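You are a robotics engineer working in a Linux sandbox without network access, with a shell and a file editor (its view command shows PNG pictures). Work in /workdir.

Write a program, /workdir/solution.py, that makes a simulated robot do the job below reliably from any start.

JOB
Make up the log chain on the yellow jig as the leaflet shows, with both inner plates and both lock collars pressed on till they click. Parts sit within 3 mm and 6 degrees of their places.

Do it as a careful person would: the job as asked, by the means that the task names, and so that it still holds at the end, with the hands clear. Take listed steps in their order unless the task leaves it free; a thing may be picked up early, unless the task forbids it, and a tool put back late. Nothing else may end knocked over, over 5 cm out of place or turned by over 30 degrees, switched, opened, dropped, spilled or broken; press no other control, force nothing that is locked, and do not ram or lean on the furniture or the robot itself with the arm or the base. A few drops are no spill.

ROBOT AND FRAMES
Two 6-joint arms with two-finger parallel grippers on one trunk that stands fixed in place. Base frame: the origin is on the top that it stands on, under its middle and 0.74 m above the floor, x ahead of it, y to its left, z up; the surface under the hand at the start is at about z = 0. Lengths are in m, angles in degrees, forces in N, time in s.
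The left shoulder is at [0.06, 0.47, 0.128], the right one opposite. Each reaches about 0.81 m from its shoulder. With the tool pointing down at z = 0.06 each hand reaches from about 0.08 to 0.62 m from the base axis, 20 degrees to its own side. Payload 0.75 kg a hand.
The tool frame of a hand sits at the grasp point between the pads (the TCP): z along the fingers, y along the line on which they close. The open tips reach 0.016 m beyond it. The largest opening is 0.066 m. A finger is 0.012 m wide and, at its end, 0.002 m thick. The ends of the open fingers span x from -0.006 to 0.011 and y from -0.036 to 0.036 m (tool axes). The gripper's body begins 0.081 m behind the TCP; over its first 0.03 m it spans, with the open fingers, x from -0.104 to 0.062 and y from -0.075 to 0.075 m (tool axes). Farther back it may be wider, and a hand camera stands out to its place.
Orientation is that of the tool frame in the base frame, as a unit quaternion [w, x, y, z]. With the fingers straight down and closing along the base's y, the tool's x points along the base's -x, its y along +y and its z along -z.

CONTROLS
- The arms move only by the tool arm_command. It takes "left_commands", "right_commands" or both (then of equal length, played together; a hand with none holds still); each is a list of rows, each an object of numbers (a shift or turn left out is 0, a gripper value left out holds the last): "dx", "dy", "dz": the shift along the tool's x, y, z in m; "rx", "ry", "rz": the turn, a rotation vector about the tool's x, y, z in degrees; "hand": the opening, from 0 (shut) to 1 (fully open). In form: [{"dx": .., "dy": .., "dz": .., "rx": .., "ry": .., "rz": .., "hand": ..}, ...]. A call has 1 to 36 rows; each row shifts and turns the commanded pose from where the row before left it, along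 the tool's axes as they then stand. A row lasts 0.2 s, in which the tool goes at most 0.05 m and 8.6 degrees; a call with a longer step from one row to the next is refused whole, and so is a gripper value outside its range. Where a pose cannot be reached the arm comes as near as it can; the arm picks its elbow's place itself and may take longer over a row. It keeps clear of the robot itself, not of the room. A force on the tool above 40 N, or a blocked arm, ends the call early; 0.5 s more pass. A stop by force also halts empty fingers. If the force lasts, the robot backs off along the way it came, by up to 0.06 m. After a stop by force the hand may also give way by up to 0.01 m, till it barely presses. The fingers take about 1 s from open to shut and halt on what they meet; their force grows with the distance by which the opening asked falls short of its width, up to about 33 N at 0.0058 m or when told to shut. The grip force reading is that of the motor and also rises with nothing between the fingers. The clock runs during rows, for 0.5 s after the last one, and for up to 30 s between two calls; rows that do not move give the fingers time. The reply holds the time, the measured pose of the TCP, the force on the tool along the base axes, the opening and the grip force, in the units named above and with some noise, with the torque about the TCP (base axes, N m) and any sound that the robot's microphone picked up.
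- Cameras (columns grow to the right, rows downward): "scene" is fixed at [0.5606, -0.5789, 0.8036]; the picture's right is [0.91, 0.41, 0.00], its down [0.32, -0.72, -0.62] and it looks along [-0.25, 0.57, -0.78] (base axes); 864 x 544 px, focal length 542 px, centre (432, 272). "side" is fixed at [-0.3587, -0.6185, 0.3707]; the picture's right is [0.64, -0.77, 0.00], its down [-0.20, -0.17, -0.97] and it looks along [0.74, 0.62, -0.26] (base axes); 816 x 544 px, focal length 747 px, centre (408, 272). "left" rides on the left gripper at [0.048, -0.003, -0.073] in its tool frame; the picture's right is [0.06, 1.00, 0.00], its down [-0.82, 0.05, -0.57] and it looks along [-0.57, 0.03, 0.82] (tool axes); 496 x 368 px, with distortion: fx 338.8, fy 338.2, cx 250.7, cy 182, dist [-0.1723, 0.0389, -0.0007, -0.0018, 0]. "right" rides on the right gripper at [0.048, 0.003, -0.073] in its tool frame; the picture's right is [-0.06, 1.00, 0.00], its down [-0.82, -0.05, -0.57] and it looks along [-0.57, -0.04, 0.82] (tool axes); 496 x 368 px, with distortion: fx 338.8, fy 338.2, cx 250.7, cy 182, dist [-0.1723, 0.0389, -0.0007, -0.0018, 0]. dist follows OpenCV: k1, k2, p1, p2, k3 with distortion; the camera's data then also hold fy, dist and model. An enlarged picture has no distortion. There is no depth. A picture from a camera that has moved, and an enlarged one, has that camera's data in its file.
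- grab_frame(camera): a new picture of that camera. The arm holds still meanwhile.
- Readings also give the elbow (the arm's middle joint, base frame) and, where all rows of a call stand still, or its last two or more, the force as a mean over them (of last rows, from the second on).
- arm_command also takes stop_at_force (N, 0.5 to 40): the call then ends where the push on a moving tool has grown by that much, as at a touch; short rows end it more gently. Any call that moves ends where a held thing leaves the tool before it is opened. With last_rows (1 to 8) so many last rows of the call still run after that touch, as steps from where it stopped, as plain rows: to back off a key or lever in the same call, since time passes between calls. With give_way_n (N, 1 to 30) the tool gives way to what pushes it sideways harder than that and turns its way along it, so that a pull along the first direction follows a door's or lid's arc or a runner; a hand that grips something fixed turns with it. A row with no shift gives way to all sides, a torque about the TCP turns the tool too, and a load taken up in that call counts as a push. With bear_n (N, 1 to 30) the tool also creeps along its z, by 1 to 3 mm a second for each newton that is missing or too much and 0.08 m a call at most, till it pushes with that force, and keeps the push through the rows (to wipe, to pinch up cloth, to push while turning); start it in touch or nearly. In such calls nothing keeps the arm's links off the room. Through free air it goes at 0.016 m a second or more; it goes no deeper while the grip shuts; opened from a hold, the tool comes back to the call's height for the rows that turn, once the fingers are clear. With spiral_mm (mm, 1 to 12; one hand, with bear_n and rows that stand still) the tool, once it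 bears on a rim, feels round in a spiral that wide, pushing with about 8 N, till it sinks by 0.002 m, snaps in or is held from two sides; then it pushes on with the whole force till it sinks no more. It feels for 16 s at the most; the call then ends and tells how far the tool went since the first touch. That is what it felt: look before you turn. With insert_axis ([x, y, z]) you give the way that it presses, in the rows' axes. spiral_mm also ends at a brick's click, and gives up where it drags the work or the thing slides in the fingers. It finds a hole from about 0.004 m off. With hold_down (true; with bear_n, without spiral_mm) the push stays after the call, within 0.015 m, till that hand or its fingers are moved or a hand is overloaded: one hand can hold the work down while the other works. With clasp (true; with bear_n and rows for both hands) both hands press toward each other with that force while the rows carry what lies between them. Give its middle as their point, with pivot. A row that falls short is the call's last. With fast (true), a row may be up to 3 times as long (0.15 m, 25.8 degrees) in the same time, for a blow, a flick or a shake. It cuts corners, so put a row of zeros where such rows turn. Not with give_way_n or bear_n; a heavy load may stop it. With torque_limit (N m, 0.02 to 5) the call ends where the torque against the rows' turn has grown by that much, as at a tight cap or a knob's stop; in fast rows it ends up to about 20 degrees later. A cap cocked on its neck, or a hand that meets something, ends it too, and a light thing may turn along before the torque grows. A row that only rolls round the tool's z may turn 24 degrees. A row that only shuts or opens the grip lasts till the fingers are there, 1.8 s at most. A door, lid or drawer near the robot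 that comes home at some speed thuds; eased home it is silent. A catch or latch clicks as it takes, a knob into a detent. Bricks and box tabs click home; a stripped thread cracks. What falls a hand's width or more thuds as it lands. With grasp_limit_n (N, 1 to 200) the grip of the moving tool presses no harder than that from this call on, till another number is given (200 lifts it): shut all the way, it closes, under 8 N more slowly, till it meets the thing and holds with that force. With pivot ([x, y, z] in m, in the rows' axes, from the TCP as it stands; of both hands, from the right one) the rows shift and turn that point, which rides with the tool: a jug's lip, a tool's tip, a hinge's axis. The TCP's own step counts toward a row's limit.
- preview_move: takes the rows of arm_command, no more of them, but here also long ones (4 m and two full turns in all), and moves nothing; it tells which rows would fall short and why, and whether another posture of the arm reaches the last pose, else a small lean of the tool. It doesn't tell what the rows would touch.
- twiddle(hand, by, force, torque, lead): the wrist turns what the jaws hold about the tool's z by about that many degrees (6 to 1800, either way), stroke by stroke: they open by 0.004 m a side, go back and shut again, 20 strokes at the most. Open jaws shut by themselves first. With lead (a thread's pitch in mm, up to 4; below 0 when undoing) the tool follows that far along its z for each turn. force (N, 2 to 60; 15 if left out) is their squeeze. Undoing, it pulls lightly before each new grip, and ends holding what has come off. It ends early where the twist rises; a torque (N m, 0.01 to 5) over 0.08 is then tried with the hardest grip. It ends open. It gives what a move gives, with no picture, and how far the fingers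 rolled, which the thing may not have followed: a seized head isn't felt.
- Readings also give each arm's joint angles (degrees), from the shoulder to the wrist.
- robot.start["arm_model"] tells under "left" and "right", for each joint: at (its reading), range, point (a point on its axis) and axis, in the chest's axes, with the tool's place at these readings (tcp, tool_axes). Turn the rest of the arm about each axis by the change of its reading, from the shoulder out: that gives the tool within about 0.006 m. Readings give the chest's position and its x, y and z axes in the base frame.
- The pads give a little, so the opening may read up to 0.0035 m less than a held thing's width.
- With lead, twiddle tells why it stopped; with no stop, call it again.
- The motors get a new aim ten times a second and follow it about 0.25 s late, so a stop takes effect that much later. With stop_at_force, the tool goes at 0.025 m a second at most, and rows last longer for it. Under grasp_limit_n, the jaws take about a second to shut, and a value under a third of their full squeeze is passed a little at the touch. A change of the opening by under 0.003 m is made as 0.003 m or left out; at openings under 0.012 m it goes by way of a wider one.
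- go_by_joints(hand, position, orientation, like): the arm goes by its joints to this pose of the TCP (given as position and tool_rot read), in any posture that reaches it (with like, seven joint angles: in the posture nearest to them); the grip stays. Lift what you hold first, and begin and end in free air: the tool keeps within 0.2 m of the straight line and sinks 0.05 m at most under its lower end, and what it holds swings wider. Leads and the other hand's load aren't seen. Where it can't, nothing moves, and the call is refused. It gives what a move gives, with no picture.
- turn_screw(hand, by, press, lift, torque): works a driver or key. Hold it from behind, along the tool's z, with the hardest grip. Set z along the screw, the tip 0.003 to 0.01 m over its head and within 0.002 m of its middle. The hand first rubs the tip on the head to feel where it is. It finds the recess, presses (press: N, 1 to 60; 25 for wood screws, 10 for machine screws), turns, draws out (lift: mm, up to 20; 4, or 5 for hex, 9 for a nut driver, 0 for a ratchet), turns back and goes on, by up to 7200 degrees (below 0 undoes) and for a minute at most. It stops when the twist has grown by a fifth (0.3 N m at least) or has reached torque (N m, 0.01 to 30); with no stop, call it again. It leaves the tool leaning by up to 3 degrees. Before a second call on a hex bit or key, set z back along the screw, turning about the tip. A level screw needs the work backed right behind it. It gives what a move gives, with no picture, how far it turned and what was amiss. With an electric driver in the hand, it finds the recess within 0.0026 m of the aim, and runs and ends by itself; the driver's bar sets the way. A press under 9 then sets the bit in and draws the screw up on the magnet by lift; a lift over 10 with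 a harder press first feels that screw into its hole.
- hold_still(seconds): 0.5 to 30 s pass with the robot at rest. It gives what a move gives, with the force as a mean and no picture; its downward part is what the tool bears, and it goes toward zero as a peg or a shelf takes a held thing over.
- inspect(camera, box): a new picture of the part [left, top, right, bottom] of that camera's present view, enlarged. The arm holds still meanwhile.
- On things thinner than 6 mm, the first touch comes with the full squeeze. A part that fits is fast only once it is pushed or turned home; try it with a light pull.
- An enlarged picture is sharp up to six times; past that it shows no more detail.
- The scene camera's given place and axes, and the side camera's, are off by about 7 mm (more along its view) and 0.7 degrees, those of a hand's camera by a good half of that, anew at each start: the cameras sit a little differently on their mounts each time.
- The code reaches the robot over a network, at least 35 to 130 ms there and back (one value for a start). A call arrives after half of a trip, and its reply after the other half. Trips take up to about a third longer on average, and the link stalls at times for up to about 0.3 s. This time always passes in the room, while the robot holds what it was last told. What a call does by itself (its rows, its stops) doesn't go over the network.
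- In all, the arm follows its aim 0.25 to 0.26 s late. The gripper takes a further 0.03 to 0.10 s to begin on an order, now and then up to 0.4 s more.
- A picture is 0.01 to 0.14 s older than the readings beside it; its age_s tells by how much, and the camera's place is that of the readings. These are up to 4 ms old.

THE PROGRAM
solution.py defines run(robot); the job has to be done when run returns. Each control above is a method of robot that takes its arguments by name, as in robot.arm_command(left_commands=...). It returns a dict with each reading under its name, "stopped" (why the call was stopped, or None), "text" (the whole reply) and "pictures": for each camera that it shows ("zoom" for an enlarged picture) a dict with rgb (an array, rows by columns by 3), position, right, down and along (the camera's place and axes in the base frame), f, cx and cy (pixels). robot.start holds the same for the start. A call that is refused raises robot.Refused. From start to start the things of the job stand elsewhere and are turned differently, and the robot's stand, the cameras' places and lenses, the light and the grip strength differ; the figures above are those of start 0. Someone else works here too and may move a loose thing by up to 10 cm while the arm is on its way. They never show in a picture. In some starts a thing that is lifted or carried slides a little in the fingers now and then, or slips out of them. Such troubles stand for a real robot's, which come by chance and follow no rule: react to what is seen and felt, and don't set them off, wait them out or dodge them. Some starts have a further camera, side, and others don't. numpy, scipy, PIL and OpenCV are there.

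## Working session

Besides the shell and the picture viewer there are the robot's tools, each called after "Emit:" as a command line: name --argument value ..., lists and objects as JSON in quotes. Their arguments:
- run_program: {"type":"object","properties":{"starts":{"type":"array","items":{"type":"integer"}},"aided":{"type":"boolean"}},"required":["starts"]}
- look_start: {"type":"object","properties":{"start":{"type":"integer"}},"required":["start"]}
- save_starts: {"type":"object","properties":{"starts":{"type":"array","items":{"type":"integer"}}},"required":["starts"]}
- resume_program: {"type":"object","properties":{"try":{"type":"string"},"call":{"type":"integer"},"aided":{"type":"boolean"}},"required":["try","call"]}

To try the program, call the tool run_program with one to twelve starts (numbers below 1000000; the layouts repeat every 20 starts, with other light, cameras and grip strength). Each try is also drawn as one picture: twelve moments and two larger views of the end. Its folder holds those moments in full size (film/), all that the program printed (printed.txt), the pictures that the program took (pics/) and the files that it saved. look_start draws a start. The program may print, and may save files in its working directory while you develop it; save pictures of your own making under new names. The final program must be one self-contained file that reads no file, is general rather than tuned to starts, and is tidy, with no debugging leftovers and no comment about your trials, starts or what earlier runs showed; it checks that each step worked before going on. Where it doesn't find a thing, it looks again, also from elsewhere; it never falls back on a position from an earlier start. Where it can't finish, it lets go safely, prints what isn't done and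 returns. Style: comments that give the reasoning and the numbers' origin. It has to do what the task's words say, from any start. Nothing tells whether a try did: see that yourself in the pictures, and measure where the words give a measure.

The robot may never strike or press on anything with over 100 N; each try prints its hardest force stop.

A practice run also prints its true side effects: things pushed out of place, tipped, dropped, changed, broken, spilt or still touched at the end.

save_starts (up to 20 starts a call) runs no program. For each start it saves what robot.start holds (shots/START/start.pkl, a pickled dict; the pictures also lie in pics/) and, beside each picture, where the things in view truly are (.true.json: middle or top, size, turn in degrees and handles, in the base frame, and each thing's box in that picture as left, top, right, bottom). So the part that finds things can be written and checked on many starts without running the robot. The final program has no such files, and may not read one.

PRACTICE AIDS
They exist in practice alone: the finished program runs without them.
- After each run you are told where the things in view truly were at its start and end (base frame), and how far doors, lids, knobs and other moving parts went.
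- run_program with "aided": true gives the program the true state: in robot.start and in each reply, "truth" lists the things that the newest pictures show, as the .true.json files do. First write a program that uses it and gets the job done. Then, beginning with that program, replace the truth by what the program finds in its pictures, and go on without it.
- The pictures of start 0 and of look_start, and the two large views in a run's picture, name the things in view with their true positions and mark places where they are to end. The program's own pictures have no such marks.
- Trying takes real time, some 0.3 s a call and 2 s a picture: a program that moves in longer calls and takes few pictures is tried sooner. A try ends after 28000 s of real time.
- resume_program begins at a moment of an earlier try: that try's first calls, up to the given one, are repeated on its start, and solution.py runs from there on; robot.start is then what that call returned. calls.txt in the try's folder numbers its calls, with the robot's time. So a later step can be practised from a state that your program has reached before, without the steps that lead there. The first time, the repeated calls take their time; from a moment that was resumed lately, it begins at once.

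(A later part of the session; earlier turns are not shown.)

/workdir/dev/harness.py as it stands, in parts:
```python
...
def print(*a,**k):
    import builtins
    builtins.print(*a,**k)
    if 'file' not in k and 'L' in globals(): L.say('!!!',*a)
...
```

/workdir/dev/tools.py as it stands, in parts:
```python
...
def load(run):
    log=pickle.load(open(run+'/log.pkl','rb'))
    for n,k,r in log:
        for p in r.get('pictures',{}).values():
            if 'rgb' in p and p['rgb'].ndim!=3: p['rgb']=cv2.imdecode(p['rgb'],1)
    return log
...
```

```bash
cd /workdir; cat src/d_parts.py src/h_plan.py
```

```text
# Sizes of the kit, measured in enlarged pictures. Each part's frame has its
# origin in the middle of its underside, x along its length and z up.
HALF_PITCH, PLATE_RADIUS, PLATE = 33.0, 15.8, 4.0
ENDS = (-HALF_PITCH, HALF_PITCH)
OUTLINE = stadium(HALF_PITCH, PLATE_RADIUS)
SPUR_TIP = 39.8
SPUR = np.array([[22, PLATE_RADIUS], [5, SPUR_TIP], [-5, SPUR_TIP], [-22, PLATE_RADIUS]])
JIG_TOP, RIB_TOP, PAD_TOP, PEG_TOP, RAIL_TOP = 12.0, 15.7, 16.3, 42.6, 12.0
PIN_RADIUS, PIN_TOP, BUSH_RADIUS, BUSH_TOP = 5.45, 57.0, 8.2, 35.0
SHIM_TOP = 2.0


def plate_shape(bore=0):
    return Shape().slab(OUTLINE, 0, PLATE, [(x, 0, bore) for x in ENDS] if bore else ())


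def link_shape(radius, top, bevel, bore=0):
    link = plate_shape(bore)
    for x in ENDS:
        link.turned(x, radius, PLATE, top, bevel, 0, bore, bevel)
    return link


def jig_shape():
    jig = Shape().slab(rectangle(-134.4, 134.4, -35.5, 35.5), 0, JIG_TOP)
    for side in (-1, 1):
        jig.slab(rectangle(side * 50.4, side * 119.5, -18.5, 18.5), JIG_TOP, PAD_TOP)
        jig.slab(rectangle(-41.5, 41.5, side * 17.3, side * 21.5), JIG_TOP, RIB_TOP)
        jig.turned(side * 3 * HALF_PITCH, 5.35, PAD_TOP, PEG_TOP, 2)
        for y in (-27, 27):
            jig.loop(circle(side * 125, y, 3.5), JIG_TOP + 1)
    return jig


def rails_shape(length, apart):
    rails = Shape()
    for y in (-apart / 2, apart / 2):
        rails.slab(rectangle(-length / 2, length / 2, y - 4, y + 4), 0, RAIL_TOP)
        for x in (5 - length / 2, length / 2 - 5):
            rails.loop(circle(x, y, 3.5), RAIL_TOP + 1)
    return rails


def leaflet_shape():
    face = np.array([[0, -210, 0], [0, 210, 0], [193, 210, 265], [193, -210, 265], [0, -210, 0]], float)
    return Shape().solid(np.vstack([face[:4], face[2:4] * (1, 1, 0)])).edge(face)


def stand_shape():
    """A block that holds another job's tools upright: an arbor, a drill and a thumb screw."""
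    stand = Shape().slab(rectangle(-20, 130, -20, 20), 0, 35).turned(110, 9, 35, 41, 0.5)
    stand.turned(0, 12, 35, 58, 0.5).turned(0, 16.5, 58, 63.5, 0.5).turned(0, 8, 63.5, 116, 0.5).loop(circle(0, 0, 4), 116)
    return stand.solid(np.vstack([raised(circle(60, 0, 3, 4), z) for z in (35, 114)]))


class Hold:
    """Two opposite sides of a part that the fingertips can pinch: the point midway between
    their top edges, how far apart and how high they are, and how unwelcome the hold is.
    A round one can be pinched from any side, the others only along the part's y."""

    def __init__(self, top, width, height, is_round=False, cost=0.0):
        self.top, self.width, self.height = np.array(top, float), width, height
        self.is_round, self.cost = is_round, cost


class Kind:
    """A sort of thing to look for. `period` is the turn in degrees after which it looks the
    same (0 if round), and `face` holds points of its top, where its tint is judged. `leans` and
    `sides` are the turns about its x and y with which it may lean on something or lie toppled."""

    def __init__(self, name, count, shape, period, face=(), tint=None, holds=(), leans=(), sides=()):
        self.name, self.count, self.shape, self.period = name, count, shape, period
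        self.face, self.tint, self.holds, self.leans, self.sides = np.array(face), tint, holds, leans, sides
        self.centre = (shape.corners.min(axis=0) + shape.corners.max(axis=0)) / 2 * Z
        self.radius = np.linalg.norm(shape.corners[:, :2], axis=1).max()
        self.step = 1.25 if self.radius < 20 else 2.5 if self.radius < 100 else 3.5      # of the search's grid

    def turns(self):
        """The turns about its axis after which it fits the same place again."""
        return [pose(rotation=Z * yaw * DEG) for yaw in range(0, 360, self.period or 15)]

    def stances(self, fallen=False):
        """Poses over the origin in which it may rest: level, or leaning on a rail or the like.
        One that has fallen may also lie on the jig, on the chain or on its side."""
        yaws = np.arange(0, self.period or 1, min(6, 120 * self.step / self.radius))
        heights = (0, JIG_TOP, 18, 32, 48, 56) if fallen else (0, RAIL_TOP) if self.leans else (0,)
        found = [pose(Z * z, Z * yaw * DEG) for yaw in yaws for z in heights]
        for lean, yaw in itertools.product(self.leans + self.sides * fallen, yaws if self.period else range(0, 360, 20)):
            at = self.grounded(turn(Z * yaw * DEG) @ turn(np.array([*lean, 0]) * DEG))
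            found += [lifted(at, z) for z in ((0, JIG_TOP) if fallen else (0,))]
        return found

    def grounded(self, rotation):
        """The pose over the origin in which it touches the table when turned so."""
        at = pose(-rotation @ self.centre, rotation)
        return lifted(at, -lowest([Body(self.shape, at)]))


def ring_kind(name, count, tint, radius, height, bore, bevel=0, leans=()):
    shape = (Shape().turned(0, radius, 0, height, bevel, bevel, bore, bevel) if bevel
             else Shape().slab(circle(0, 0, radius), 0, height, [(0, 0, bore)]))
    return Kind(name, count, shape, 0, raised(circle(0, 0, (radius + bore) / 2, 16), height), tint,
                [Hold(Z * height, 2 * radius, height, is_round=True)], leans, () if leans else ((90, 0),))


def link_kind(name, count, radius, top, bevel, bore=0):
    """A link is taken by its plate or, where that is hemmed in, by one of its pins."""
    by_a_pin = [Hold((x, 0, top), 2 * radius, top - PLATE, is_round=True, cost=1.5) for x in ENDS]
    return Kind(name, count, link_shape(radius, top, bevel, bore), 180, PLATE_FACE, STEEL, PLATE_HOLDS + by_a_pin,
                sides=((101, 0), (-101, 0)))


# Tints against the wood (see View.tinted), each about twice as wide as what pictures show.
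STEEL, BRASS = ((-0.3, 0.05), (-0.5, 0.05)), ((-0.12, 0.25), (0.06, 2))
PAPER = ((-0.3, -0.035), (-0.5, -0.1))
RED, BLUE = ((0.25, 2), (-0.4, 0.3)), ((-2, -0.22), (-2, -0.25))
PLATE_FACE = raised(np.array(list(itertools.product(np.linspace(-20, 20, 7), (-9, 0, 9)))), PLATE)
PLATE_HOLDS = [Hold((x, 0, PLATE), 2 * PLATE_RADIUS, PLATE) for x in (0, -10, 10, -20, 20)]
# The spur plate is taken from its back to the spur's tip, or else beside the spur.
SPUR_HOLDS = [Hold((0, (SPUR_TIP - PLATE_RADIUS) / 2, PLATE), SPUR_TIP + PLATE_RADIUS, PLATE),
              *(Hold((x, 0, PLATE), 2 * PLATE_RADIUS, PLATE) for x in (-30, 30))]
# With one end on a rail a plate slopes by up to 14 degrees, with one side on it by twice that.
SLOPES, ROLLS = ((0, -13), (0, 13)), ((-27, 0), (27, 0))

PIN_LINK = link_kind("pin link", 1, PIN_RADIUS, PIN_TOP, 1.5)
BUSH_LINK = link_kind("bush link", 2, BUSH_RADIUS, BUSH_TOP, 0.6, 5.9)
ROLLER = ring_kind("roller", 4, STEEL, 14, 26, 9, 1)
INNER_PLATE = Kind("inner plate", 2, plate_shape(8.75), 180, PLATE_FACE, STEEL, PLATE_HOLDS, SLOPES + ROLLS)
SHIM = ring_kind("shim", 2, BRASS, 12.2, SHIM_TOP, 6.55, leans=((18, 0), (35, 0), (52, 0)))
SPUR_PLATE = Kind("spur plate", 1, plate_shape(5.9).slab(SPUR, 0, PLATE), 360, PLATE_FACE, RED, SPUR_HOLDS, SLOPES)
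COLLAR = ring_kind("lock collar", 2, BLUE, 10.6, 11, 5.8, 1)
PARTS = (PIN_LINK, BUSH_LINK, ROLLER, INNER_PLATE, SHIM, SPUR_PLATE, COLLAR)

JIG = jig_shape()
LEAFLET = Kind("leaflet", 2, leaflet_shape(), 360, [(3.5, y, 5) for y in range(-200, 201, 20)], PAPER)
FIXTURES = (LEAFLET, Kind("shim rails", 1, rails_shape(110, 15), 180),
            Kind("plate rails", 1, rails_shape(240, 66), 180), Kind("tool stand", 1, stand_shape(), 360))

PINCH = np.array([4.0, 0, 16])           # midway between the fingertips, in the tool frame
TIP_HALF_WIDTH, OPENING = 5.0, 66.0


@functools.lru_cache(maxsize=256)
def finger_shape(gap):
    """Both fingers in the tool frame: wedges, measured at the tip and 35 mm behind it."""
    tip = np.array([[9.1, 0, 16], [-1, 0, 16], [-1, 1.6, 16], [9.1, 1.6, 16]]) + Y * gap / 2
    middle = np.array([[15.7, 3.8, -19], [-13.8, 3.5, -19], [-14.3, 17, -19], [16, 17.3, -19]]) + Y * gap / 2
    fingers = Shape()
    for mirror in ((1, 1, 1), (1, -1, 1)):
        fingers.solid(np.vstack([tip, 2 * middle - tip]) * mirror).edge(np.vstack([tip, tip[:1]]) * mirror)
        for line in zip(tip * mirror, middle * mirror):
            fingers.edge(line)
    return fingers


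def fingertip_height(tool, gap):
    """How high the lowest inner corner of the fingertips is."""
    return carry(tool, PINCH)[2] - abs(tool[2, 0]) * TIP_HALF_WIDTH - abs(tool[2, 1]) * gap / 2


def palm_shape():
    """The gripper's body, as the robot's description gives it, and the camera's housing."""
    body = np.array(list(itertools.product(np.linspace(-104, 62, 7), np.linspace(-75, 75, 6), (-81, -140))))
    camera = np.array(list(itertools.product((30, 55, 80), (-25, 0, 25), (-62, -110))), float)
    return Shape().solid(body).solid(camera)


PALM = palm_shape()


def hand_at(tool, gap):
    return [Body(finger_shape(round(gap, 1)), tool), Body(PALM, tool)]


def column(x, y, radius, top):
    return Body(Shape().solid(np.vstack([raised(circle(0, 0, radius, 10), z) for z in (0, top)])), pose((x, y, 0)))


class Slot:
    """A part's place in the chain. `seat` gives its pose from the parts below as they now lie.
    It comes straight down from the height `entry` and has to pass over a rim at each of
    `rims`, being at most `play` off. At the height `floor` the fingertips land."""

    def __init__(self, kind, seat, entry, rims, play, floor=0.0, pressed=False):
        self.kind, self.seat, self.entry, self.rims = kind, seat, entry, rims
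        self.play, self.floor, self.pressed = play, floor, pressed


def leaflet_steps(bench):
    """The slots of each step in turn, made once the step before is done."""
    def on(body, x, z):
        return lambda: levelled(body.pose @ pose(X * x), z)

    def between_pin_and_peg(side):
        def seat():
            pin, peg = pin_link.placed(X * side * HALF_PITCH), bench.jig.placed(X * side * 3 * HALF_PITCH)
            return levelled(pose((pin + peg) / 2, Z * heading(side * (peg - pin))), PAD_TOP)
        return seat

    pins, bushes = JIG_TOP + PIN_TOP, PAD_TOP + BUSH_TOP
    yield [Slot(PIN_LINK, on(bench.jig, 0, JIG_TOP), PAD_TOP, [PAD_TOP], 1.3, RIB_TOP)]
    pin_link = bench.chain[0]
    yield [Slot(BUSH_LINK, between_pin_and_peg(side), pins, [pins, PEG_TOP], 2.0, PAD_TOP) for side in (-1, 1)]
    bush_links = bench.chain[1:3]
    yield [Slot(ROLLER, on(link, x, PAD_TOP + PLATE), pins, [bushes], 2.4) for link in bush_links for x in ENDS]
    yield [Slot(INNER_PLATE, on(link, 0, bushes - PLATE), pins, [bushes], 1.1, pressed=True) for link in bush_links]
    yield [Slot(SHIM, on(pin_link, x, bushes), pins, [pins], 2.5, bushes) for x in ENDS]
    # The spur lies along its plate's y, and the chain's y points away from the robot.
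    yield [Slot(SPUR_PLATE, on(pin_link, 0, bushes + SHIM_TOP), pins, [pins], 1.9)]
    yield [Slot(COLLAR, on(pin_link, x, bushes + SHIM_TOP + PLATE), pins, [pins], 2.5, pressed=True) for x in ENDS]


# Plans are ranked by a cost; 1 is about as bad as the tool leaning 20 degrees.
Grip = namedtuple("Grip", "cost arm part hold tool gap")
Placing = namedtuple("Placing", "cost slot spin")
Spot = namedtuple("Spot", "cost tool")
RELAY = 3.5                              # the cost of laying a part down to take it anew
STEEPEST = 33 * DEG                      # beyond this lean the gripper's body nears the table
RELEASE = 7                              # mm by which the fingers open to let go


def posture_cost(arm, tool, rise):
    """What speaks against the arm holding this pose and coming down to it from so much higher."""
    if -tool[2, 2] < math.cos(STEEPEST):
        return math.inf
    low = arm.joints(tool)
    high = None if low is None else arm.joints(lifted(tool, rise))
    if high is None or abs(high[5] - low[5]) > 1:
        return math.inf
    stretch = max(0, 46 * DEG - min(low[2], high[2])) / (14 * DEG)
    return (lean_of(tool) / (20 * DEG)) ** 2 + stretch ** 2 + 0.03 * low[5] ** 2 + 0.1 * abs(low[3])


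def crowding_cost(room, tool, gap, floor, heights=(0,)):
    """The fingers come within about 1 mm of where they are sent; 6 mm of room is plenty."""
    clearance = min(room.clearance(hand_at(lifted(tool, height), gap), 6, floor) for height in heights)
    return (6 - clearance) ** 2 / 8 if clearance > 0.8 else math.inf


def grip_pose(part, hold, yaw, tilt, offset, depth):
    """The tool's pose for a hold: turned and tilted against the part, shifted along its
    side, and with the fingertips so deep under its top, as far as the table lets them."""
    rotation = turn(Z * yaw * DEG) @ DOWN @ turn(Y * tilt * DEG)
    # Tilted fingertips reach the deepest with one corner, so that is brought nearer the middle.
    aim = PINCH + X * (offset + np.clip(tilt / 12, -1, 1) * -2.5)
    tool = pose(hold.top, rotation) @ pose(-aim)
    tool = part.pose @ lifted(tool, hold.top[2] - depth - fingertip_height(tool, hold.width))
    return lifted(tool, max(0, -fingertip_height(tool, hold.width)))


def grip_choices(kind):
    """Ways to take a part, as arguments for grip_pose with the room left at each side, and their cost."""
    for hold in kind.holds:
        thin = hold.height < 6
        # Thin parts are held best with the tips below their underside; thick ones must be able to stand free.
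        depths = {hold.height + 3: 0, hold.height: 0.3} if thin else {min(12, hold.height - 3): 0}
        for yaw, tilt, offset, depth, margin in itertools.product(
                range(0, 360, 15 if hold.is_round else 180), (0, -10, 10, -20, 20, -30, 30, -45, 45, -60, 60),
                (0, -4, 4) if hold.is_round else (0,), depths, (5, 2.5)):
            cost = hold.cost + min(3, (tilt / (18 if thin else 30)) ** 2) + 0.3 * abs(offset) + depths[depth] + (margin < 5)
            # A part whose weight hangs beside the line between the fingertips swings round it.
            cost += abs(hold.top @ turn(Z * yaw * DEG)[:, 0]) / 11
            yield cost, hold, (yaw, tilt, offset, depth), margin


def best_placing(arm, in_hand, width, slots, room):
    """The best slot, and turn in it, for a part that lies so in this hand; None if there is none."""
    options = []
    for slot in slots:
        seat = slot.seat()
        for spin in slot.kind.turns():
            tool = seat @ spin @ inverse(in_hand)
            options.append((posture_cost(arm, tool, slot.entry + 5 + RUN_UP - seat[2, 3]), slot, spin, tool))
    best = Placing(math.inf, None, None)
    for cost, slot, spin, tool in sorted(options, key=lambda option: option[0]):
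        if cost >= best.cost:
            break
        tips = fingertip_height(tool, width)
        drop = max(0, slot.floor - tips)
        cost += (drop / 5) ** 2 + crowding_cost(room, lifted(tool, drop), width + RELEASE, tips + drop)
        if cost < best.cost:
            best = Placing(cost, slot, spin)
    return best if best.slot else None


def best_grip(bench, arms, parts, slots, relay=RELAY, limit=20, but=()):
    """The cheapest way for one of the arms to take one of the parts, counting what it
    then costs to bring it into one of the slots; None if there is none under the limit."""
    rooms = {part: bench.room([part, *but]) for part in parts}
    pairs = [(arm, part) for arm in arms for part in parts if apart(part.middle, arm.linkage.shoulder) < 720]
    best, onward = Grip(limit, *[None] * 5), {}
    for choice_cost, hold, how, margin in sorted(grip_choices(parts[0].kind), key=lambda choice: choice[0]):
        if choice_cost >= best.cost:
            break
        for arm, part in pairs:
            tool, gap = grip_pose(part, hold, *how), hold.width + 2 * margin
            cost = choice_cost + posture_cost(arm, tool, 20 + RUN_UP)
            cost += 2 * sum(np.abs(six(inverse(failed) @ tool) / np.repeat((8, 0.35), 3)).max() < 1 for failed in part.failed_grips)
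            if cost >= best.cost:
                continue
            in_hand = inverse(tool) @ part.pose
            key = (arm, part, hold, *in_hand[:3, 2 if hold.is_round and not part.kind.period else 0:].round(1).ravel())
            if key not in onward:
                placing = best_placing(arm, in_hand, hold.width, slots, rooms[part])
                onward[key] = min(placing.cost if placing else math.inf, relay + part.relays)
            cost += onward[key]
            if cost < best.cost:
                cost += crowding_cost(rooms[part], tool, gap, fingertip_height(tool, hold.width), (0, 10))
            if cost < best.cost:
                best = Grip(cost, arm, part, hold, tool, gap)
    return best if best.arm else None


def strain(arm, point):
    """A rough cost of working at a point: an upright tool reaches 560 mm, and the waist has its limit."""
    way = point - arm.linkage.shoulder
    return (max(0, math.hypot(*way[:2]) - 520) / 40) ** 2 + max(0, -arm.outward * heading(way) - 70 * DEG) / (3 * DEG)


def laying_poses(arm, place):
    """Tool poses that lay the held part over a place, as level as the tool's lean allows, and their cost."""
    part = arm.held
    for yaw in range(0, 360, 20):
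        level = pose(rotation=Z * yaw * DEG) @ inverse(arm.in_hand)
        lean = math.acos(np.clip(-level[2, 2], -1, 1))
        for rest in {max(0, lean - most * DEG) for most in (15, 31)}:
            tool = pose(rotation=unit(np.cross(Z, level[:3, 2])) * rest) @ level
            bodies = [Body(part.shape, tool @ arm.in_hand), hand_at(tool, arm.gap)[0]]
            tool = pose(place - bodies[0].placed(part.kind.centre) * (1, 1, 0) - Z * lowest(bodies)) @ tool
            yield posture_cost(arm, tool, 40) + (rest / (20 * DEG)) ** 2, tool


def best_spot(bench, arm, slots, shun=()):
    """Where to lay the held part down so that it can be brought into one of the
    slots from there or, without slots, just out of the way of the parts to shun."""
    room, part, here = bench.room(), arm.held, arm.tool()[:3, 3]
    takers = {taker: min(strain(taker, slot.seat()[:3, 3]) for slot in slots) for taker in bench.arms} if slots else {arm: 0}
    places = [np.array([x, y, 0.0]) for x in np.arange(120, 520, 12) for y in np.arange(-300, 400, 20)]
    guesses = [strain(arm, place) + min(strain(taker, place) + takers[taker] for taker in takers) + apart(place, here) / 400
               for place in places]
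    best, tried = Spot(math.inf, None), 0
    for i in np.argsort(guesses):
        place = places[i]
        if tried >= 8 and best.tool is not None or tried > 60:
            break
        if np.linalg.norm(room.cloud[:, :2] - place[:2], axis=1).min() < 27 or any(apart(place, other.middle) < 120 for other in shun):
            continue
        for cost, tool in sorted(laying_poses(arm, place), key=lambda option: option[0]):
            laid = Thing(part.kind, levelled(tool @ arm.in_hand, 0))
            if cost < best.cost and room.clearance([laid], 11) >= 11:
                cost += crowding_cost(room, tool, arm.gap + RELEASE + 3, 0) + apart(place, here) / 400
                if cost < best.cost:
                    tried += 1
                    if slots:
                        grip = best_grip(bench, bench.arms, [laid], slots, relay=8, limit=min(12, best.cost - cost))
                        cost += grip.cost if grip else math.inf
                    best = min(best, Spot(cost, tool), key=lambda spot: spot.cost)
                    break
    if best.tool is None:
        raise Setback("there is no free spot on the table")
    return best.tool
```

```bash
cd /workdir; cat src/g_bench.py src/f_find.py
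```

```text
class Bench:
    """The arms, and what their cameras and the fixed one have shown of the table."""

    PARKED = np.array([0, -5, 100, 0, 85, 0]) * DEG      # drawn in over the arm's own side
    # The calibration's views of the jig: the wrist's roll and the tool's lean. Together
    # they swing each joint far enough to tell its offset from the others'.
    TOUR = ((-60, (0, 0)), (-100, (-16, 0)), (-140, (0, 15)), (-60, (16, 0)), (-20, (0, -15)),
            (40, (-16, 0)), (90, (16, 0)), (140, (0, -15)), (120, (0, 15)))

    def __init__(self, robot):
        self.robot = robot
        self.arms = [Arm(robot, side) for side in ("left", "right")]
        self.jig, self.fixtures = None, []
        self.loose, self.chain = [], []          # parts that lie about, and parts in their places
        self.area = np.array([[10, -480], [600, 480]], float)    # of the table, as far as the arms reach
        self.scene = View(robot.start["pictures"]["scene"], camera_pose(robot.start["pictures"]["scene"]))
        # Until the table has been surveyed, anything may stand on it up to 120 mm, and more far out.
        self.unknown = [Body(Shape().solid(np.vstack([raised(rectangle(-100, 900, -900, 900), z) for z in (0, 120)])), pose()),
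                        Body(Shape().solid(np.vstack([raised(rectangle(x, 900, -900, 900), z)
                                                      for x, z in ((430, 0), (620, 270))])), pose())]

    def standing(self):
        """What stays where it is."""
        return [self.jig, *self.fixtures, *self.chain]

    def parts(self, kind):
        return [part for part in self.loose if part.kind is kind]

    def missing(self, kind):
        placed = self.chain + [arm.held for arm in self.arms if arm.held]
        return kind.count - sum(part.kind is kind for part in self.loose + placed)

    def room(self, but=()):
        """Everything on the table, with the robot's own pole and feet."""
        feet = np.array([carry(arm.foot, arm.linkage.shoulder) for arm in self.arms])
        pole = feet.mean(axis=0) * (1, 1, 0) - X * self.arms[0].linkage.shoulder[0]
        own = [column(*pole[:2], 55, 700), *(column(x, y, *size) for x, y, _ in feet for size in ((75, 150), (105, 12)))]
        return Room([body for body in own + self.unknown + self.standing() + self.loose if body and body not in but])

    # ---- getting about

    def park(self, arm):
        if not arm.parked:
            arm.travel(self.PARKED, self.room(), OPENING)
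            arm.parked = True

    def go(self, arm, q, gap=None):
        """Only one arm is out at a time."""
        for other in self.arms:
            if other is not arm:
                self.park(other)
        # Loose parts may have been moved, so the way leads over the tallest of them.
        arm.travel(q, self.room(), gap, max((part.shape.corners[:, 2].max() for part in self.loose), default=12) + 8)

    def visit(self, arm, point, distance, sight, cost):
        """Go to the cheapest free place from which the arm's camera sees a point; say whether there is one."""
        room = self.room()
        for q, _ in sorted(arm.stations(point, distance, sight), key=lambda station: cost(*station)):
            bodies = arm.bodies(q, OPENING)
            if lowest(bodies) > 30 and room.clearance(bodies) > 15:
                self.go(arm, q, OPENING)
                return True
        return False

    def outlooks(self, arm):
        """Points that wide views are centred on to cover all that the arm reaches."""
        fan = [(450, angle) for angle in (-68, -45, -22, 2)] + [(270, angle) for angle in (0, -35, -70)]
        return [arm.linkage.shoulder * (1, 1, 0) + turn(Z * arm.outward * angle * DEG) @ X * radius for radius, angle in fan]

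    def wide_view(self, arm, point, roll=0, distance=330):
        if self.visit(arm, point, distance, 32, lambda q, lean: abs(q[5] / DEG - roll) + 2 * math.hypot(*lean)):
            return arm.look()

    def scene_view(self, points=None):
        """The fixed camera's picture, enlarged to take in these points; None if they are out of its view."""
        pixels = self.scene.project(points) if points is not None else np.array([(0, 0), self.scene.size])
        box = np.clip([pixels.min(axis=0), pixels.max(axis=0)], 0, self.scene.size).astype(int)
        if (box[1] - box[0]).min() > 50:
            picture = self.robot.inspect(camera="scene", box=box.ravel().tolist())["pictures"]["zoom"]
            return View(picture, self.scene.pose, self.scene.table)

    def tiles(self):
        """The table in eight areas, each of which the fixed camera enlarges about twice."""
        xs, ys = np.linspace(*self.area[:, 0], 3), np.linspace(*self.area[:, 1], 5)
        return [np.array([[x0, y0], [x1, y1]]) for x0, x1 in zip(xs, xs[1:]) for y0, y1 in zip(ys, ys[1:])]

    def scan(self, tile, fallen=None):
        view = self.scene_view(np.vstack([raised(rectangle(*(tile + [[-30], [30]]).T.ravel()), z) for z in (0, 50)]))
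        if view:
            self.examine(view, tile, fallen=fallen)

    # ---- the first look round

    def survey(self):
        for arm in self.arms:
            arm.regain_aim()
            arm.glide([arm.q, np.r_[arm.q[0], self.PARKED[1:5], arm.q[5] / 2], self.PARKED], OPENING)
            arm.parked = True
        self.locate_jig()
        views = []
        for arm in self.arms:
            self.calibrate(arm)
            views += filter(None, (self.wide_view(arm, point) for point in self.outlooks(arm)))
            self.park(arm)
        for kind in FIXTURES:
            for fixture in find_fixtures(kind, views, self.area + [[0, -300], [0, 300]], self.jig, self.standing()):
                self.fixtures.append(fixture)
                for view in views:
                    view.claim(fixture, self.standing())
        for tile in self.tiles():
            self.scan(tile)
        for view in views:
            self.examine(view, view.footprint(self.area))
        self.unknown = []

    def locate_jig(self):
        """The jig anchors all poses, as the fixed camera sees it or, failing that, a hand's."""
        whole = self.scene_view()
        self.scene.table = whole.table_colour(self.area)
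        rough = find_yellow_bar(whole, np.arange(-180, 0, 3) * DEG)
        view = rough is not None and self.scene_view(carry(rough, JIG.corners[:8] * (1.3, 3, 1)))
        if view and (found := find_jig(view)):
            self.jig = Body(JIG, levelled(found[0], 0, view.eye))
            fit([view], [self.jig], {view: sureness([7, 7, 12], 0.7), self.jig: level_sureness(50, 10)}, reaches=(10, 5, 3))
            self.scene.pose = view.pose
            return
        for arm in self.arms:
            for point in self.outlooks(arm):
                if (view := self.wide_view(arm, point)) and (found := find_jig(view)):
                    self.jig = Body(JIG, levelled(found[0], 0))
                    return
        raise Setback("the jig is not to be seen")

    def calibrate(self, arm):
        """Learn the arm's errors from views of its fingers and of the jig."""
        point = self.jig.pose[:3, 3] + (0, 20 * arm.outward, JIG_TOP)
        for roll, wanted in self.TOUR * 2:
            jigs = sum(jig is not None for _, jig, *_ in arm.sightings)
            if jigs == len(self.TOUR):
                break
            if not self.visit(arm, point, 260, 19, lambda q, lean: abs(q[5] / DEG - roll * arm.outward) + 2 * math.dist(lean, wanted)):
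                continue
            view = arm.look(self.jig.placed(JIG.corners[:8] * (1.1, 1.5, 1)) if jigs > 1 else None)
            if arm.table is None:
                arm.table = view.table_colour(self.area)
            # At first the camera may sit 5 mm from where it is said to.
            starts = itertools.product((-5, 0, 5), (-4, 0, 4), (0,)) if jigs == len(arm.sightings) else [(0, 0, 0)]
            if found := find_fingers(view, starts):
                arm.learn(view, *found)
            view.pose, view.blinds[0].pose = arm.tool() @ arm.mount, arm.tool()
            if found := find_jig(view, self.jig.pose):
                arm.learn(view, *found, self.jig)
        if jigs < 4:
            raise Setback(f"the {arm.side} hand's camera doesn't make out the jig")

    # ---- keeping track of the loose parts

    def examine(self, view, area, close=False, fallen=None):
        """Bring the list of loose parts up to date with a view. A close one overrules all before it."""
        scene = self.standing()
        visible = {part: view.support(part, scene + self.loose)[1] for part in self.loose}
        found = find_parts(view, area, [part for part in self.loose if visible[part] > 0.3], scene, fallen)
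        for part in found if close else ():
            part.come_to_rest(view, scene + found)
        for new in found:
            twins = [part for part in visible if part.kind is new.kind and apart(part.middle, new.middle) < 20]
            part = min(twins, key=lambda part: apart(part.middle, new.middle), default=new)
            if part is new:
                self.loose.append(new)
            elif close or new.score > part.score:
                part.pose, part.score = new.pose, new.score + close
            part.evidence += new.score - 0.4 + close
            visible.pop(part, None)
        # Absence tells only in a hand's camera; in the fixed one an arm may be in the way.
        for part in visible if view.blinds else ():
            if visible[part] > 0.7:
                part.evidence = min(part.evidence - 0.2, -1 if close else math.inf)
        self.loose = sorted((part for part in self.loose if part.evidence > 0), key=lambda part: -part.evidence)
        for kind in PARTS:
            while self.missing(kind) < 0:
                self.loose.remove(self.parts(kind)[-1])

    def close_view(self, arm, point, reach, q):
        """A picture of the square round a point, taken from near the joint angles q."""
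        if not self.visit(arm, point, 190, 28, lambda other, lean: np.abs(other - q).sum() / DEG + math.hypot(*lean)):
            raise Setback("there is no place to look from")
        return arm.look(box_round(point, reach))

    def look_closely(self, arm, part, q):
        """See a part and its neighbours from near where the joint angles q would grip it."""
        view = self.close_view(arm, part.middle, part.kind.radius + 40, q)
        for fixture in self.fixtures:
            if fixture.distance([part.middle], 80) < 80:
                fit([view], self.standing(), {fixture: level_sureness(1.5, 0.3)}, [fixture], (10, 5))
        part.score = min(part.score, 0.99)
        self.examine(view, box_round(part.middle, part.kind.radius + 40)[[0, 3], :2], close=True)
        if part in self.loose and part.score < 1:
            self.loose.remove(part)
        if part not in self.loose:
            raise Setback("it isn't where it was")

    def search(self, kind, near):
        """Look for a missing part: where it was last, then with the fixed camera, then everywhere."""
        def look(arm, point, roll, distance=330):
            if view := self.wide_view(arm, point, roll, distance):
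                self.examine(view, view.footprint(self.area), fallen=kind)

        def scan(tile):
            for arm in self.arms:
                self.park(arm)
            self.scan(tile, kind)

        arms = sorted(self.arms, key=lambda arm: apart(arm.linkage.shoulder, near))
        near = near * (1, 1, 0)
        looks = [(look, arms[0], near, roll, 260) for roll in (0, 90, -90)]
        looks += [(scan, tile) for tile in sorted(self.tiles(), key=lambda tile: apart(tile.mean(axis=0), near))]
        looks += [(look, arm, point, roll) for roll in (60, -60) for arm in arms
                  for point in sorted(self.outlooks(arm), key=lambda point: apart(point, near))]
        missing = self.missing(kind)
        for action, *where in looks:
            action(*where)
            if self.missing(kind) < missing:
                return
        raise Lost(f"no {kind.name} is to be seen")

class Thing(Body):
    """A part or fixture that pictures have shown."""

    def __init__(self, kind, at):
        super().__init__(kind.shape, at)
        self.kind = kind
        self.score, self.evidence = 0.0, 0.0     # of its best picture, and summed over all
        self.failed_grips, self.relays = [], 0

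    @property
    def middle(self):
        return self.placed(self.kind.centre)

    def rating(self, view, scene):
        """From 0 to 1: how well a view bears it out, by edges and by tint."""
        support, visible = view.support(self, scene)
        return support * min(1, visible / 0.6) * min(1, self.tint_share([view], scene) / 0.5)

    def tint_share(self, views, scene):
        if not self.kind.tint:
            return 1.0
        tinted = []
        for view in views:
            face = self.placed(self.kind.face)
            seen = view.holds(view.project(face))
            for other in [*scene, *view.blinds]:
                seen &= other is self or ~other.hides(face, view.eye)
            tinted += list(view.tinted(view.colours(face), self.kind.tint)[seen])
        return np.mean(tinted) if tinted else 0.0

    def align(self, view, scene):
        """Fit it to a view from a first guess that may be off by two steps of the search."""
        step = self.kind.step * view.f / np.linalg.norm(self.middle - view.eye)      # in pixels
        prior = sureness([4, 4, 3], [0.5, 0.5, 5]) if lean_of(self.pose) < DEG else sureness(4, 7)
        fit([view], scene, {self: prior}, [self], [reach for reach in (24, 12) if reach < 4 * step] + [7, 4, 3])

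    def come_to_rest(self, view, scene):
        """Fit it closely: level on the table or a rail if the view bears that out, else leaning."""
        fit([view], scene, {self: sureness(3, 5)}, [self], (7, 4, 3))
        free, support = self.pose, view.support(self, scene)[0]
        height = min((0, RAIL_TOP), key=lambda z: abs(z - self.pose[2, 3]))
        if lean_of(free) < 12 * DEG and abs(height - self.pose[2, 3]) < 4:
            self.pose = levelled(free, height, view.eye)
            fit([view], scene, {self: level_sureness(2, 3)}, [self], (5, 3))
            if view.support(self, scene)[0] > support - 0.07:
                return
        self.pose = free
        # Distance is what one picture tells worst; the table tells it better.
        if lowest([self]) < 3:
            ray = view.eye - self.middle
            self.pose = pose(-ray / ray[2] * lowest([self])) @ free


def find_yellow_bar(view, yaws):
    """Where a level bar of the jig's size covers the most yellow, or None."""
    corner, step = np.array([0, -450.0]), 3
    image, seen = view.from_above(corner, (200, 300), JIG_TOP, step)
    if not seen.any():
        return None
    yellow = np.log((image[..., :2].mean(axis=2) + 8) / (image[..., 2] + 8))
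    # By this measure the jig is 0.3 to 0.5 yellower than the wood.
    yellow = (np.clip((yellow - np.median(yellow[seen]) - 0.17) / 0.1, -1, 1) * seen).astype(np.float32)
    best, found = 0.25, None
    for yaw in yaws:
        outline = carry(pose(rotation=Z * yaw), JIG.corners[:4])[:, 1::-1] / step + 50
        bar = cv2.fillConvexPoly(np.zeros((101, 101), np.float32), (outline * 16).astype(np.int32), 1, 8, 4)
        cover = cv2.filter2D(yellow, -1, bar, borderType=cv2.BORDER_CONSTANT) / bar.sum()
        if cover.max() > best:
            best, cell = cover.max(), np.unravel_index(cover.argmax(), cover.shape)
            found = pose([*(corner + step * np.array(cell)), 0], Z * yaw)
    return found


def find_jig(view, known=None):
    """The jig's pose as this view has it, and the fit's information; None if it isn't seen.
    Its y axis points away from the robot."""
    yaws = heading(known[:3, 0]) + np.arange(-9, 10, 3) * DEG if known is not None else np.arange(-180, 0, 3) * DEG
    rough = find_yellow_bar(view, yaws)
    best, found = 0.55, None
    # A camera that isn't calibrated yet may be 5 % nearer or farther than it reads.
    for scale in (0, 0.05, -0.05) if rough is not None else ():
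        jig = Body(JIG, pose((rough[:3, 3] - view.eye) * scale) @ rough)
        information = fit([view], [jig], {jig: sureness(20, 5)}, reaches=(20, 12, 6, 3))
        support, visible = view.support(jig, [])
        if support > best and visible > 0.35:
            best, found = support, (jig.pose, information)
        if best > 0.72:
            break
    return found


def find_fingers(view, starts):
    """The same for the fingers in their own hand's camera, trying from these shifts."""
    fingers = view.blinds.pop()
    assumed, best, found = fingers.pose, 0.55, None
    for shift in starts:
        fingers.pose = assumed @ pose(shift)
        information = fit([view], [fingers], {fingers: sureness(4, 0.5)}, reaches=(12, 6, 3))
        support = view.support(fingers, [])[0]
        if support > best:
            best, found = support, (fingers.pose, information)
    fingers.pose = found[0] if found else assumed
    view.blinds.append(fingers)
    return found


def find_fixtures(kind, views, area, jig, scene):
    """The fixtures of a kind, as all the views together show them. The rails and the stand are
    screwed down square to the jig; a leaflet faces the robot, give or take 6 degrees."""
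    yaws = range(84, 97, 2) if kind is LEAFLET else range(0, kind.period, 90)
    stances = [pose(rotation=Z * (heading(jig.pose[:3, 0]) + yaw * DEG)) for yaw in yaws]
    guesses = []
    for view in views:
        for at in Sweep(view, view.footprint(area, 120), kind.step, 1.6 * kind.shape.reach).candidates(kind, stances, 4):
            if all(np.abs(at - guess.pose).max() > 4 for guess in guesses):
                guesses.append(Thing(kind, at))
    for guess in guesses:
        near = [view for view in views if view.support(guess, [])[1] > 0.15]
        fit(near, [guess], {guess: level_sureness(6, 2)}, reaches=(12, 7, 4, 3))
        total, weight = 0, 0.15
        for view in near:
            # Far from the jig the views disagree by a mm or two, so each may shift it a little.
            own = Body(kind.shape, guess.pose)
            fit([view], [own], {own: level_sureness(1.5, 0.4)}, reaches=(4, 3))
            support, visible = view.support(own, scene)
            visible *= min(1, 350 / np.linalg.norm(guess.middle - view.eye)) ** 3
            total, weight = total + support * visible, weight + visible
        guess.score = total / weight * guess.tint_share(near, scene) ** 2
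    found = []
    for guess in sorted(guesses, key=lambda guess: -guess.score):
        if guess.score > 0.33 and all(apart(guess.middle, other.middle) > 1.4 * kind.radius for other in found):
            found.append(guess)
    return found[:kind.count]


def find_parts(view, area, known, scene, fallen=None):
    """The parts that a view shows in an area, best first. Those known already need
    less proof, and the kind that has fallen is looked for in more stances."""
    sweeps = {step: Sweep(view, area, step, 26 * step) for step in {kind.step for kind in PARTS}}
    guesses = {Thing(part.kind, part.pose): 0.1 for part in known}
    for kind in PARTS:
        found = sweeps[kind.step].candidates(kind, kind.stances(kind is fallen), kind.count + (6 if kind is fallen else 2))
        guesses.update((Thing(kind, at), 0) for at in found)
    for body in scene:
        view.claim(body, scene)
    for guess in guesses:
        guess.align(view, scene)
        guess.score = guess.rating(view, scene)
    found = []
    for guess in sorted(guesses, key=lambda guess: -guess.score):
        if guess.score > 0.3:
            guess.score = guess.rating(view, scene + found)
        # True parts mostly rate 0.6 to 0.9, chance fits under 0.47.
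        if guess.score + guesses[guess] > 0.5:
            found.append(guess)
            view.claim(guess, scene + found)
    return found
```

```bash
cd /workdir; cat src/a_geom.py; grep -n -E "^class |^def |    def " src/b_vision.py src/c_kin.py; ls runs/017_start0 runs/017_start0/film | head -60; python3 - <<'E'
import pickle
for s in (0,2,6,1):
    log=pickle.load(open(f'runs/017_start{s}/log.pkl','rb'))
    print(s,max(max(r.get('right_grasp_force',0),r.get('left_grasp_force',0)) for n,k,r in log))
E
```

```text
import functools
import itertools
import math
from collections import namedtuple

import cv2
import numpy as np
from scipy.linalg import block_diag
from scipy.spatial import ConvexHull

# Lengths are in mm and angles in radians throughout; the robot's metres and
# degrees are converted where they come in and go out. A pose is a 4x4 matrix.
DEG = math.pi / 180
X, Y, Z = np.eye(3)
DOWN = np.diag([-1.0, 1, -1])            # the tool pointing down, its camera on the robot's side


def turn(vector):
    return cv2.Rodrigues(np.asarray(vector, float))[0]


def turn_of(matrix):
    """The rotation vector of a matrix (Rodrigues rounds tiny turns to zero)."""
    sine = np.array([matrix[2, 1] - matrix[1, 2], matrix[0, 2] - matrix[2, 0],
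                     matrix[1, 0] - matrix[0, 1]]) / 2
    if np.linalg.norm(sine) < 1e-3 and np.trace(matrix[:3, :3]) > 0:
        return sine
    return cv2.Rodrigues(np.ascontiguousarray(matrix[:3, :3]))[0].ravel()


def pose(shift=(0, 0, 0), rotation=(0, 0, 0)):
    """A pose from a shift and a rotation (a matrix or a rotation vector)."""
    result = np.eye(4)
    rotation = np.asarray(rotation, float)
    result[:3, :3] = rotation if rotation.ndim == 2 else turn(rotation)
    result[:3, 3] = shift
    return result


def inverse(t):
    return pose(-t[:3, :3].T @ t[:3, 3], t[:3, :3].T)


def carry(t, points):
    return np.asarray(points, float) @ t[:3, :3].T + t[:3, 3]


def six(t):
    """Shift and rotation vector of a pose, as one vector."""
    return np.r_[t[:3, 3], turn_of(t)]


def unit(v):
    return v / np.maximum(np.linalg.norm(v, axis=-1, keepdims=True), 1e-12)


def heading(v):
    return math.atan2(v[1], v[0])


def wrapped(angle, period=2 * math.pi):
    return (angle + period / 2) % period - period / 2


def nearest_rotation(matrix):
    u, _, v = np.linalg.svd(matrix)
    return u @ v


def quaternion_matrix(q):
    w, v = q[0], np.asarray(q[1:], float)
    return turn(unit(v) * 2 * math.atan2(np.linalg.norm(v), w))


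def lifted(t, height):
    return pose(Z * height) @ t


def levelled(t, z, eye=None):
    """A pose made level and brought to a height: straight, or along the line to an eye."""
    ray = Z if eye is None else eye - t[:3, 3]
    return pose(t[:3, 3] + ray * (z - t[2, 3]) / ray[2], Z * heading(t[:3, 0]))


def apart(a, b):
    """The distance between two points as seen from above."""
    return math.hypot(a[0] - b[0], a[1] - b[1])


def box_round(point, reach):
    return point + reach * np.array(list(itertools.product((-1, 1), (-1, 1), (0,))))


def lean_of(t):
    """How far a frame's z axis is from the vertical, pointing up or down."""
    return math.acos(min(1, abs(t[2, 2])))


src/b_vision.py:1:class Shape:
src/b_vision.py:5:    def __init__(self):
src/b_vision.py:10:    def solid(self, corners, holes=()):
src/b_vision.py:18:    def edge(self, line):
src/b_vision.py:30:    def loop(self, outline, z):
src/b_vision.py:33:    def slab(self, outline, bottom, top, holes=()):
src/b_vision.py:41:    def turned(self, x, radius, bottom, top, bevel, foot_bevel=0, bore=0, bore_bevel=0):
src/b_vision.py:53:    def cloud(self):
src/b_vision.py:60:    def edges_from(self, eye):
src/b_vision.py:72:    def hides(self, points, eye, margin=-0.08):
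src/b_vision.py:98:def circle(x, y, radius, sides=48):
src/b_vision.py:103:def rectangle(x0, x1, y0, y1):
src/b_vision.py:107:def stadium(half_pitch, radius, sides=10):
src/b_vision.py:113:def raised(outline, z):
src/b_vision.py:117:def sureness(shift, degrees):
src/b_vision.py:122:def level_sureness(shift, degrees):
src/b_vision.py:127:class Body:
src/b_vision.py:130:    def __init__(self, shape, at):
src/b_vision.py:133:    def hides(self, points, eye, **how):
src/b_vision.py:137:    def may_hide(self, other, eye):
src/b_vision.py:143:    def placed(self, points):
src/b_vision.py:146:    def distance(self, points, enough):
src/b_vision.py:153:class Room:
src/b_vision.py:156:    def __init__(self, bodies):
src/b_vision.py:165:    def clearance(self, bodies, enough=20, floor=0.0):
src/b_vision.py:180:def lowest(bodies):
src/b_vision.py:184:class View:
src/b_vision.py:187:    def __init__(self, picture, at, table=None):
src/b_vision.py:203:    def eye(self):
src/b_vision.py:206:    def project(self, points):
src/b_vision.py:210:    def rays(self, pixels):
src/b_vision.py:214:    def on_level(self, pixels, z):
src/b_vision.py:218:    def from_above(self, corner, size, z, step=1.0):
src/b_vision.py:236:    def footprint(self, area, margin=0):
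src/b_vision.py:241:    def table_colour(self, area):
src/b_vision.py:245:    def holds(self, pixels, border=3):
src/b_vision.py:248:    def visible_edges(self, body, scene, spacing=5):
src/b_vision.py:269:    def contrast(self, pixels, normals, reach):
src/b_vision.py:284:    def edge_candidates(self, pixels, normals, reach):
src/b_vision.py:296:    def support(self, body, scene):
src/b_vision.py:309:    def claim(self, body, scene):
src/b_vision.py:314:    def tinted(self, rgb, tint):
src/b_vision.py:320:    def colours(self, points):
src/b_vision.py:324:def fit(views, scene, free, used=None, reaches=(8, 3)):
src/b_vision.py:367:class Sweep:
src/b_vision.py:370:    def __init__(self, view, area, step, margin):
src/b_vision.py:377:    def field(self, z):
src/b_vision.py:390:    def match(self, kind, stance):
src/b_vision.py:412:    def candidates(self, kind, stances, count):
src/c_kin.py:1:class Linkage:
src/c_kin.py:8:    def __init__(self, start, side):
src/c_kin.py:29:    def angles(self, readings):
src/c_kin.py:32:    def chain(self, q):
src/c_kin.py:42:    def tool(self, q):
src/c_kin.py:45:    def jacobian(self, q):
src/c_kin.py:49:    def solve(self, tool):
runs/017_start0:
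calls.txt
film
film.png
log.pkl
notes.pkl
pics
printed.txt
solution.py
state_103.pkl
state_129.pkl
state_149.pkl
state_171.pkl
state_203.pkl
state_226.pkl
state_251.pkl
state_273.pkl
state_295.pkl
state_316.pkl
state_330.pkl
state_360.pkl
state_374.pkl
state_397.pkl
state_421.pkl
state_446.pkl
state_466.pkl
state_477.pkl
state_485.pkl
state_495.pkl
state_503.pkl
state_513.pkl
state_525.pkl
state_535.pkl
state_545.pkl
state_80.pkl
trace.txt

runs/017_start0/film:
00_0s.png
01_26s.png
02_66s.png
03_89s.png
04_126s.png
05_216s.png
06_271s.png
07_374s.png
08_467s.png
09_578s.png
10_796s.png
11_852s.png
0 33.8
2 33.9
6 33.9
1 33.9
```

```bash
cd /workdir; sed -n 327,400p runs/017_start0/trace.txt | grep -v push | cut -c1-200; ls runs/017_start0/pics | tail -30; cat runs/017_start0/printed.txt | tail -20; ls pics tmp | head -80
```

```text
446 720s === advance lock collar 2
446 720s grip 0.00 right [ 459. -349.    6.] lean 0 partlean 0 gap 31.20 tips 3.00 q [16. 34. 90.  0. 56. -0.] cpu 0.04
448 723s  close [('lock c', 0.78, 459.2, -348.1, 6.0, 0)]
448 723s grip 0.00 right [ 459. -348.    6.] lean 0 partlean 0 gap 31.20 tips 3.00 q [16. 34. 90.  0. 56. -0.] cpu 0.03
451 730s  settle 0.57
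454 733s  lower short -1.03 miss 1.44 F [0.  1.2 1.9]
455 734s  gap 0 -> 19.70 33.0
457 736s  in hand 0.81 [ 4.93 -0.1  17.46] [  0.4    0.07 -57.29] gap 19.70
457 736s placing (np.float64(0.0), array([353., -55.,  57.]))
459 741s  settle 3.27
460 741s  in hand 0.79 [ 4.93 -0.1  17.46] [  0.4    0.07 -57.29] gap 19.70
460 741s  chain 0.42 [0.   0.   0.64] drift [-0.24 -0.59  0.75] [-0.05 -0.16  0.05]
460 741s  sight off [ 2.86  2.69 15.23]
462 747s  settle 0.49
463 747s  in hand 0.80 [ 4.93 -0.1  17.46] [  0.4    0.07 -57.29] gap 19.70
463 747s  chain 0.46 [0.   0.   0.64] drift [ 0.01 -0.65  0.67] [ 0.02  0.01 -0.02]
463 747s  sight off [-0.12 -0.59 14.15]
464 748s  lower short -0.04 miss 0.28 F [0.2 2.  1.4]
466 751s  lower short 0.18 miss 0.18 F [-1.   1.2  3.7]
466 751s PRESS 0.18
475 757s   ## stopped in row 1 (right hand): the force on the tool passed its limit at 40 N (the readings are from after the stop); the commanded pose is now the measured one []
476 758s !!! lock collar: stopped in row 1 (right hand): the force on the tool passed its limit at 40 N (the readings are from after the stop); the commanded pose is now the measured one
477 760s === advance lock collar 2
477 760s placing (np.float64(0.0), array([353., -55.,  57.]))
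479 763s  settle 0.79
480 763s  in hand 0.77 [ 4.64 -0.06 15.22] [  0.24  -0.14 -57.3 ] gap 19.70
480 763s  chain 0.49 [0.   0.   0.65] drift [-0.49 -0.63  0.83] [-0.02 -0.31  0.01]
480 763s  sight off [ 0.3   1.2  19.75]
481 766s  settle 0.62
482 766s  in hand 0.83 [ 4.64 -0.06 15.22] [  0.24  -0.14 -57.3 ] gap 19.70
482 766s  chain 0.49 [0.   0.   0.61] drift [-0.44 -0.64  0.6 ] [-0.04 -0.1   0.1 ]
482 766s  sight off [ 0.5   0.33 13.59]
484 769s  lower short 0.01 miss 0.75 F [0.2 1.  2.1]
485 770s  lower short 0.42 miss 0.96 F [-0.8  0.1  3.4]
485 770s PRESS 0.42
493 775s   ## stopped in row 1 (right hand): the force on the tool passed its limit at 42 N (the readings are from after the stop); the commanded pose is now the measured one []
494 777s !!! lock collar: stopped in row 1 (right hand): the force on the tool passed its limit at 42 N (the readings are from after the stop); the commanded pose is now the measured one
495 779s === advance lock collar 2
495 779s placing (np.float64(0.0), array([353., -55.,  57.]))
497 782s  settle 0.56
498 782s  in hand 0.82 [ 4.64 -0.06 15.22] [  0.24  -0.14 -57.3 ] gap 19.70
498 782s  chain 0.48 [0.   0.   0.67] drift [-0.31 -0.77  0.7 ] [ 0.03 -0.13  0.03]
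498 782s  sight off [ 0.62  1.22 17.05]
500 788s  settle 0.42
501 788s  in hand 0.81 [ 4.64 -0.06 15.22] [  0.24  -0.14 -57.3 ] gap 19.70
501 788s  chain 0.49 [0.   0.   0.63] drift [-0.2  -0.73  0.74] [-0.01 -0.01  0.04]
501 788s  sight off [ 0.1  -0.23 13.86]
502 790s  lower short -0.55 miss 0.71 F [-1.1  1.3  1.3]
503 791s  lower short -0.02 miss 0.69 F [0.6 1.1 2.5]
503 791s PRESS -0.02
511 796s   ## stopped in row 1 (right hand): the force on the tool passed its limit at 40 N (the readings are from after the stop); the commanded pose is now the measured one []
512 798s !!! lock collar: stopped in row 1 (right hand): the force on the tool passed its limit at 40 N (the readings are from after the stop); the commanded pose is now the measured one
484_zoom.json
484_zoom.png
492_zoom.json
492_zoom.png
494_zoom.json
494_zoom.png
498_zoom.json
498_zoom.png
503_zoom.json
503_zoom.png
506_zoom.json
506_zoom.png
509_zoom.json
509_zoom.png
527_zoom.json
527_zoom.png
529_zoom.json
529_zoom.png
545_zoom.json
545_zoom.png
548_zoom.json
548_zoom.png
564_zoom.json
564_zoom.png
569_zoom.json
569_zoom.png
586_zoom.json
586_zoom.png
590_zoom.json
590_zoom.png
    def g(*a,**k): hook(*a,**k);return f(*a,**k)
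                                       ~^^^^^^^^
  File "solution.py", line 1704, in advance
    self.put(arm, placing.slot, placing.spin)
    ~~~~~~~~^^^^^^^^^^^^^^^^^^^^^^^^^^^^^^^^^
  File "solution.py", line 1832, in put
    self.insert(arm, slot, spin)
    ~~~~~~~~~~~^^^^^^^^^^^^^^^^^
  File "solution.py", line 1865, in insert
    self.press(arm, slot, lifted(aimed, start), aimed)
    ~~~~~~~~~~^^^^^^^^^^^^^^^^^^^^^^^^^^^^^^^^^^^^^^^^
  File "solution.py", line 2021, in press
    arm.send([arm.aims([goal])[0]+arm.pushing(point,F)]);L.say('   push',F,'at',arm.tool()[:3,3]-goal[:3,3],turn_of(arm.tool()@inverse(goal))/DEG,'F',arm.force,'lag',(arm.aim-arm.q)/DEG)
    ~~~~~~~~^^^^^^^^^^^^^^^^^^^^^^^^^^^^^^^^^^^^^^^^^^^^
  File "solution.py", line 938, in send
    self.command(rows[i:i + 36])
    ~~~~~~~~~~~~^^^^^^^^^^^^^^^^
  File "solution.py", line 922, in command
    raise Setback(trouble)
<run_path>.Setback: stopped in row 1 (right hand): the force on the tool passed its limit at 40 N (the readings are from after the stop); the commanded pose is now the measured one
pics:

tmp:
a.png
an1.py
b.png
c.png
f.py
items.pkl
j.py
j2.py
jig0.pkl
jig1.pkl
jig2.pkl
k1.py
k2.py
k3.py
k4.py
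k5.py
m.py
mont.py
o.png
o0.png
o1.png
rows0.pkl
rows1.pkl
sc0.png
sc1.png
sc2.png
sc3.png
sc4.png
scene_true.pkl
t.py
t1.py
t2.py
t3.py
t4.py
t5.py
t6.py
t7.py
t8.py
v1.py
```

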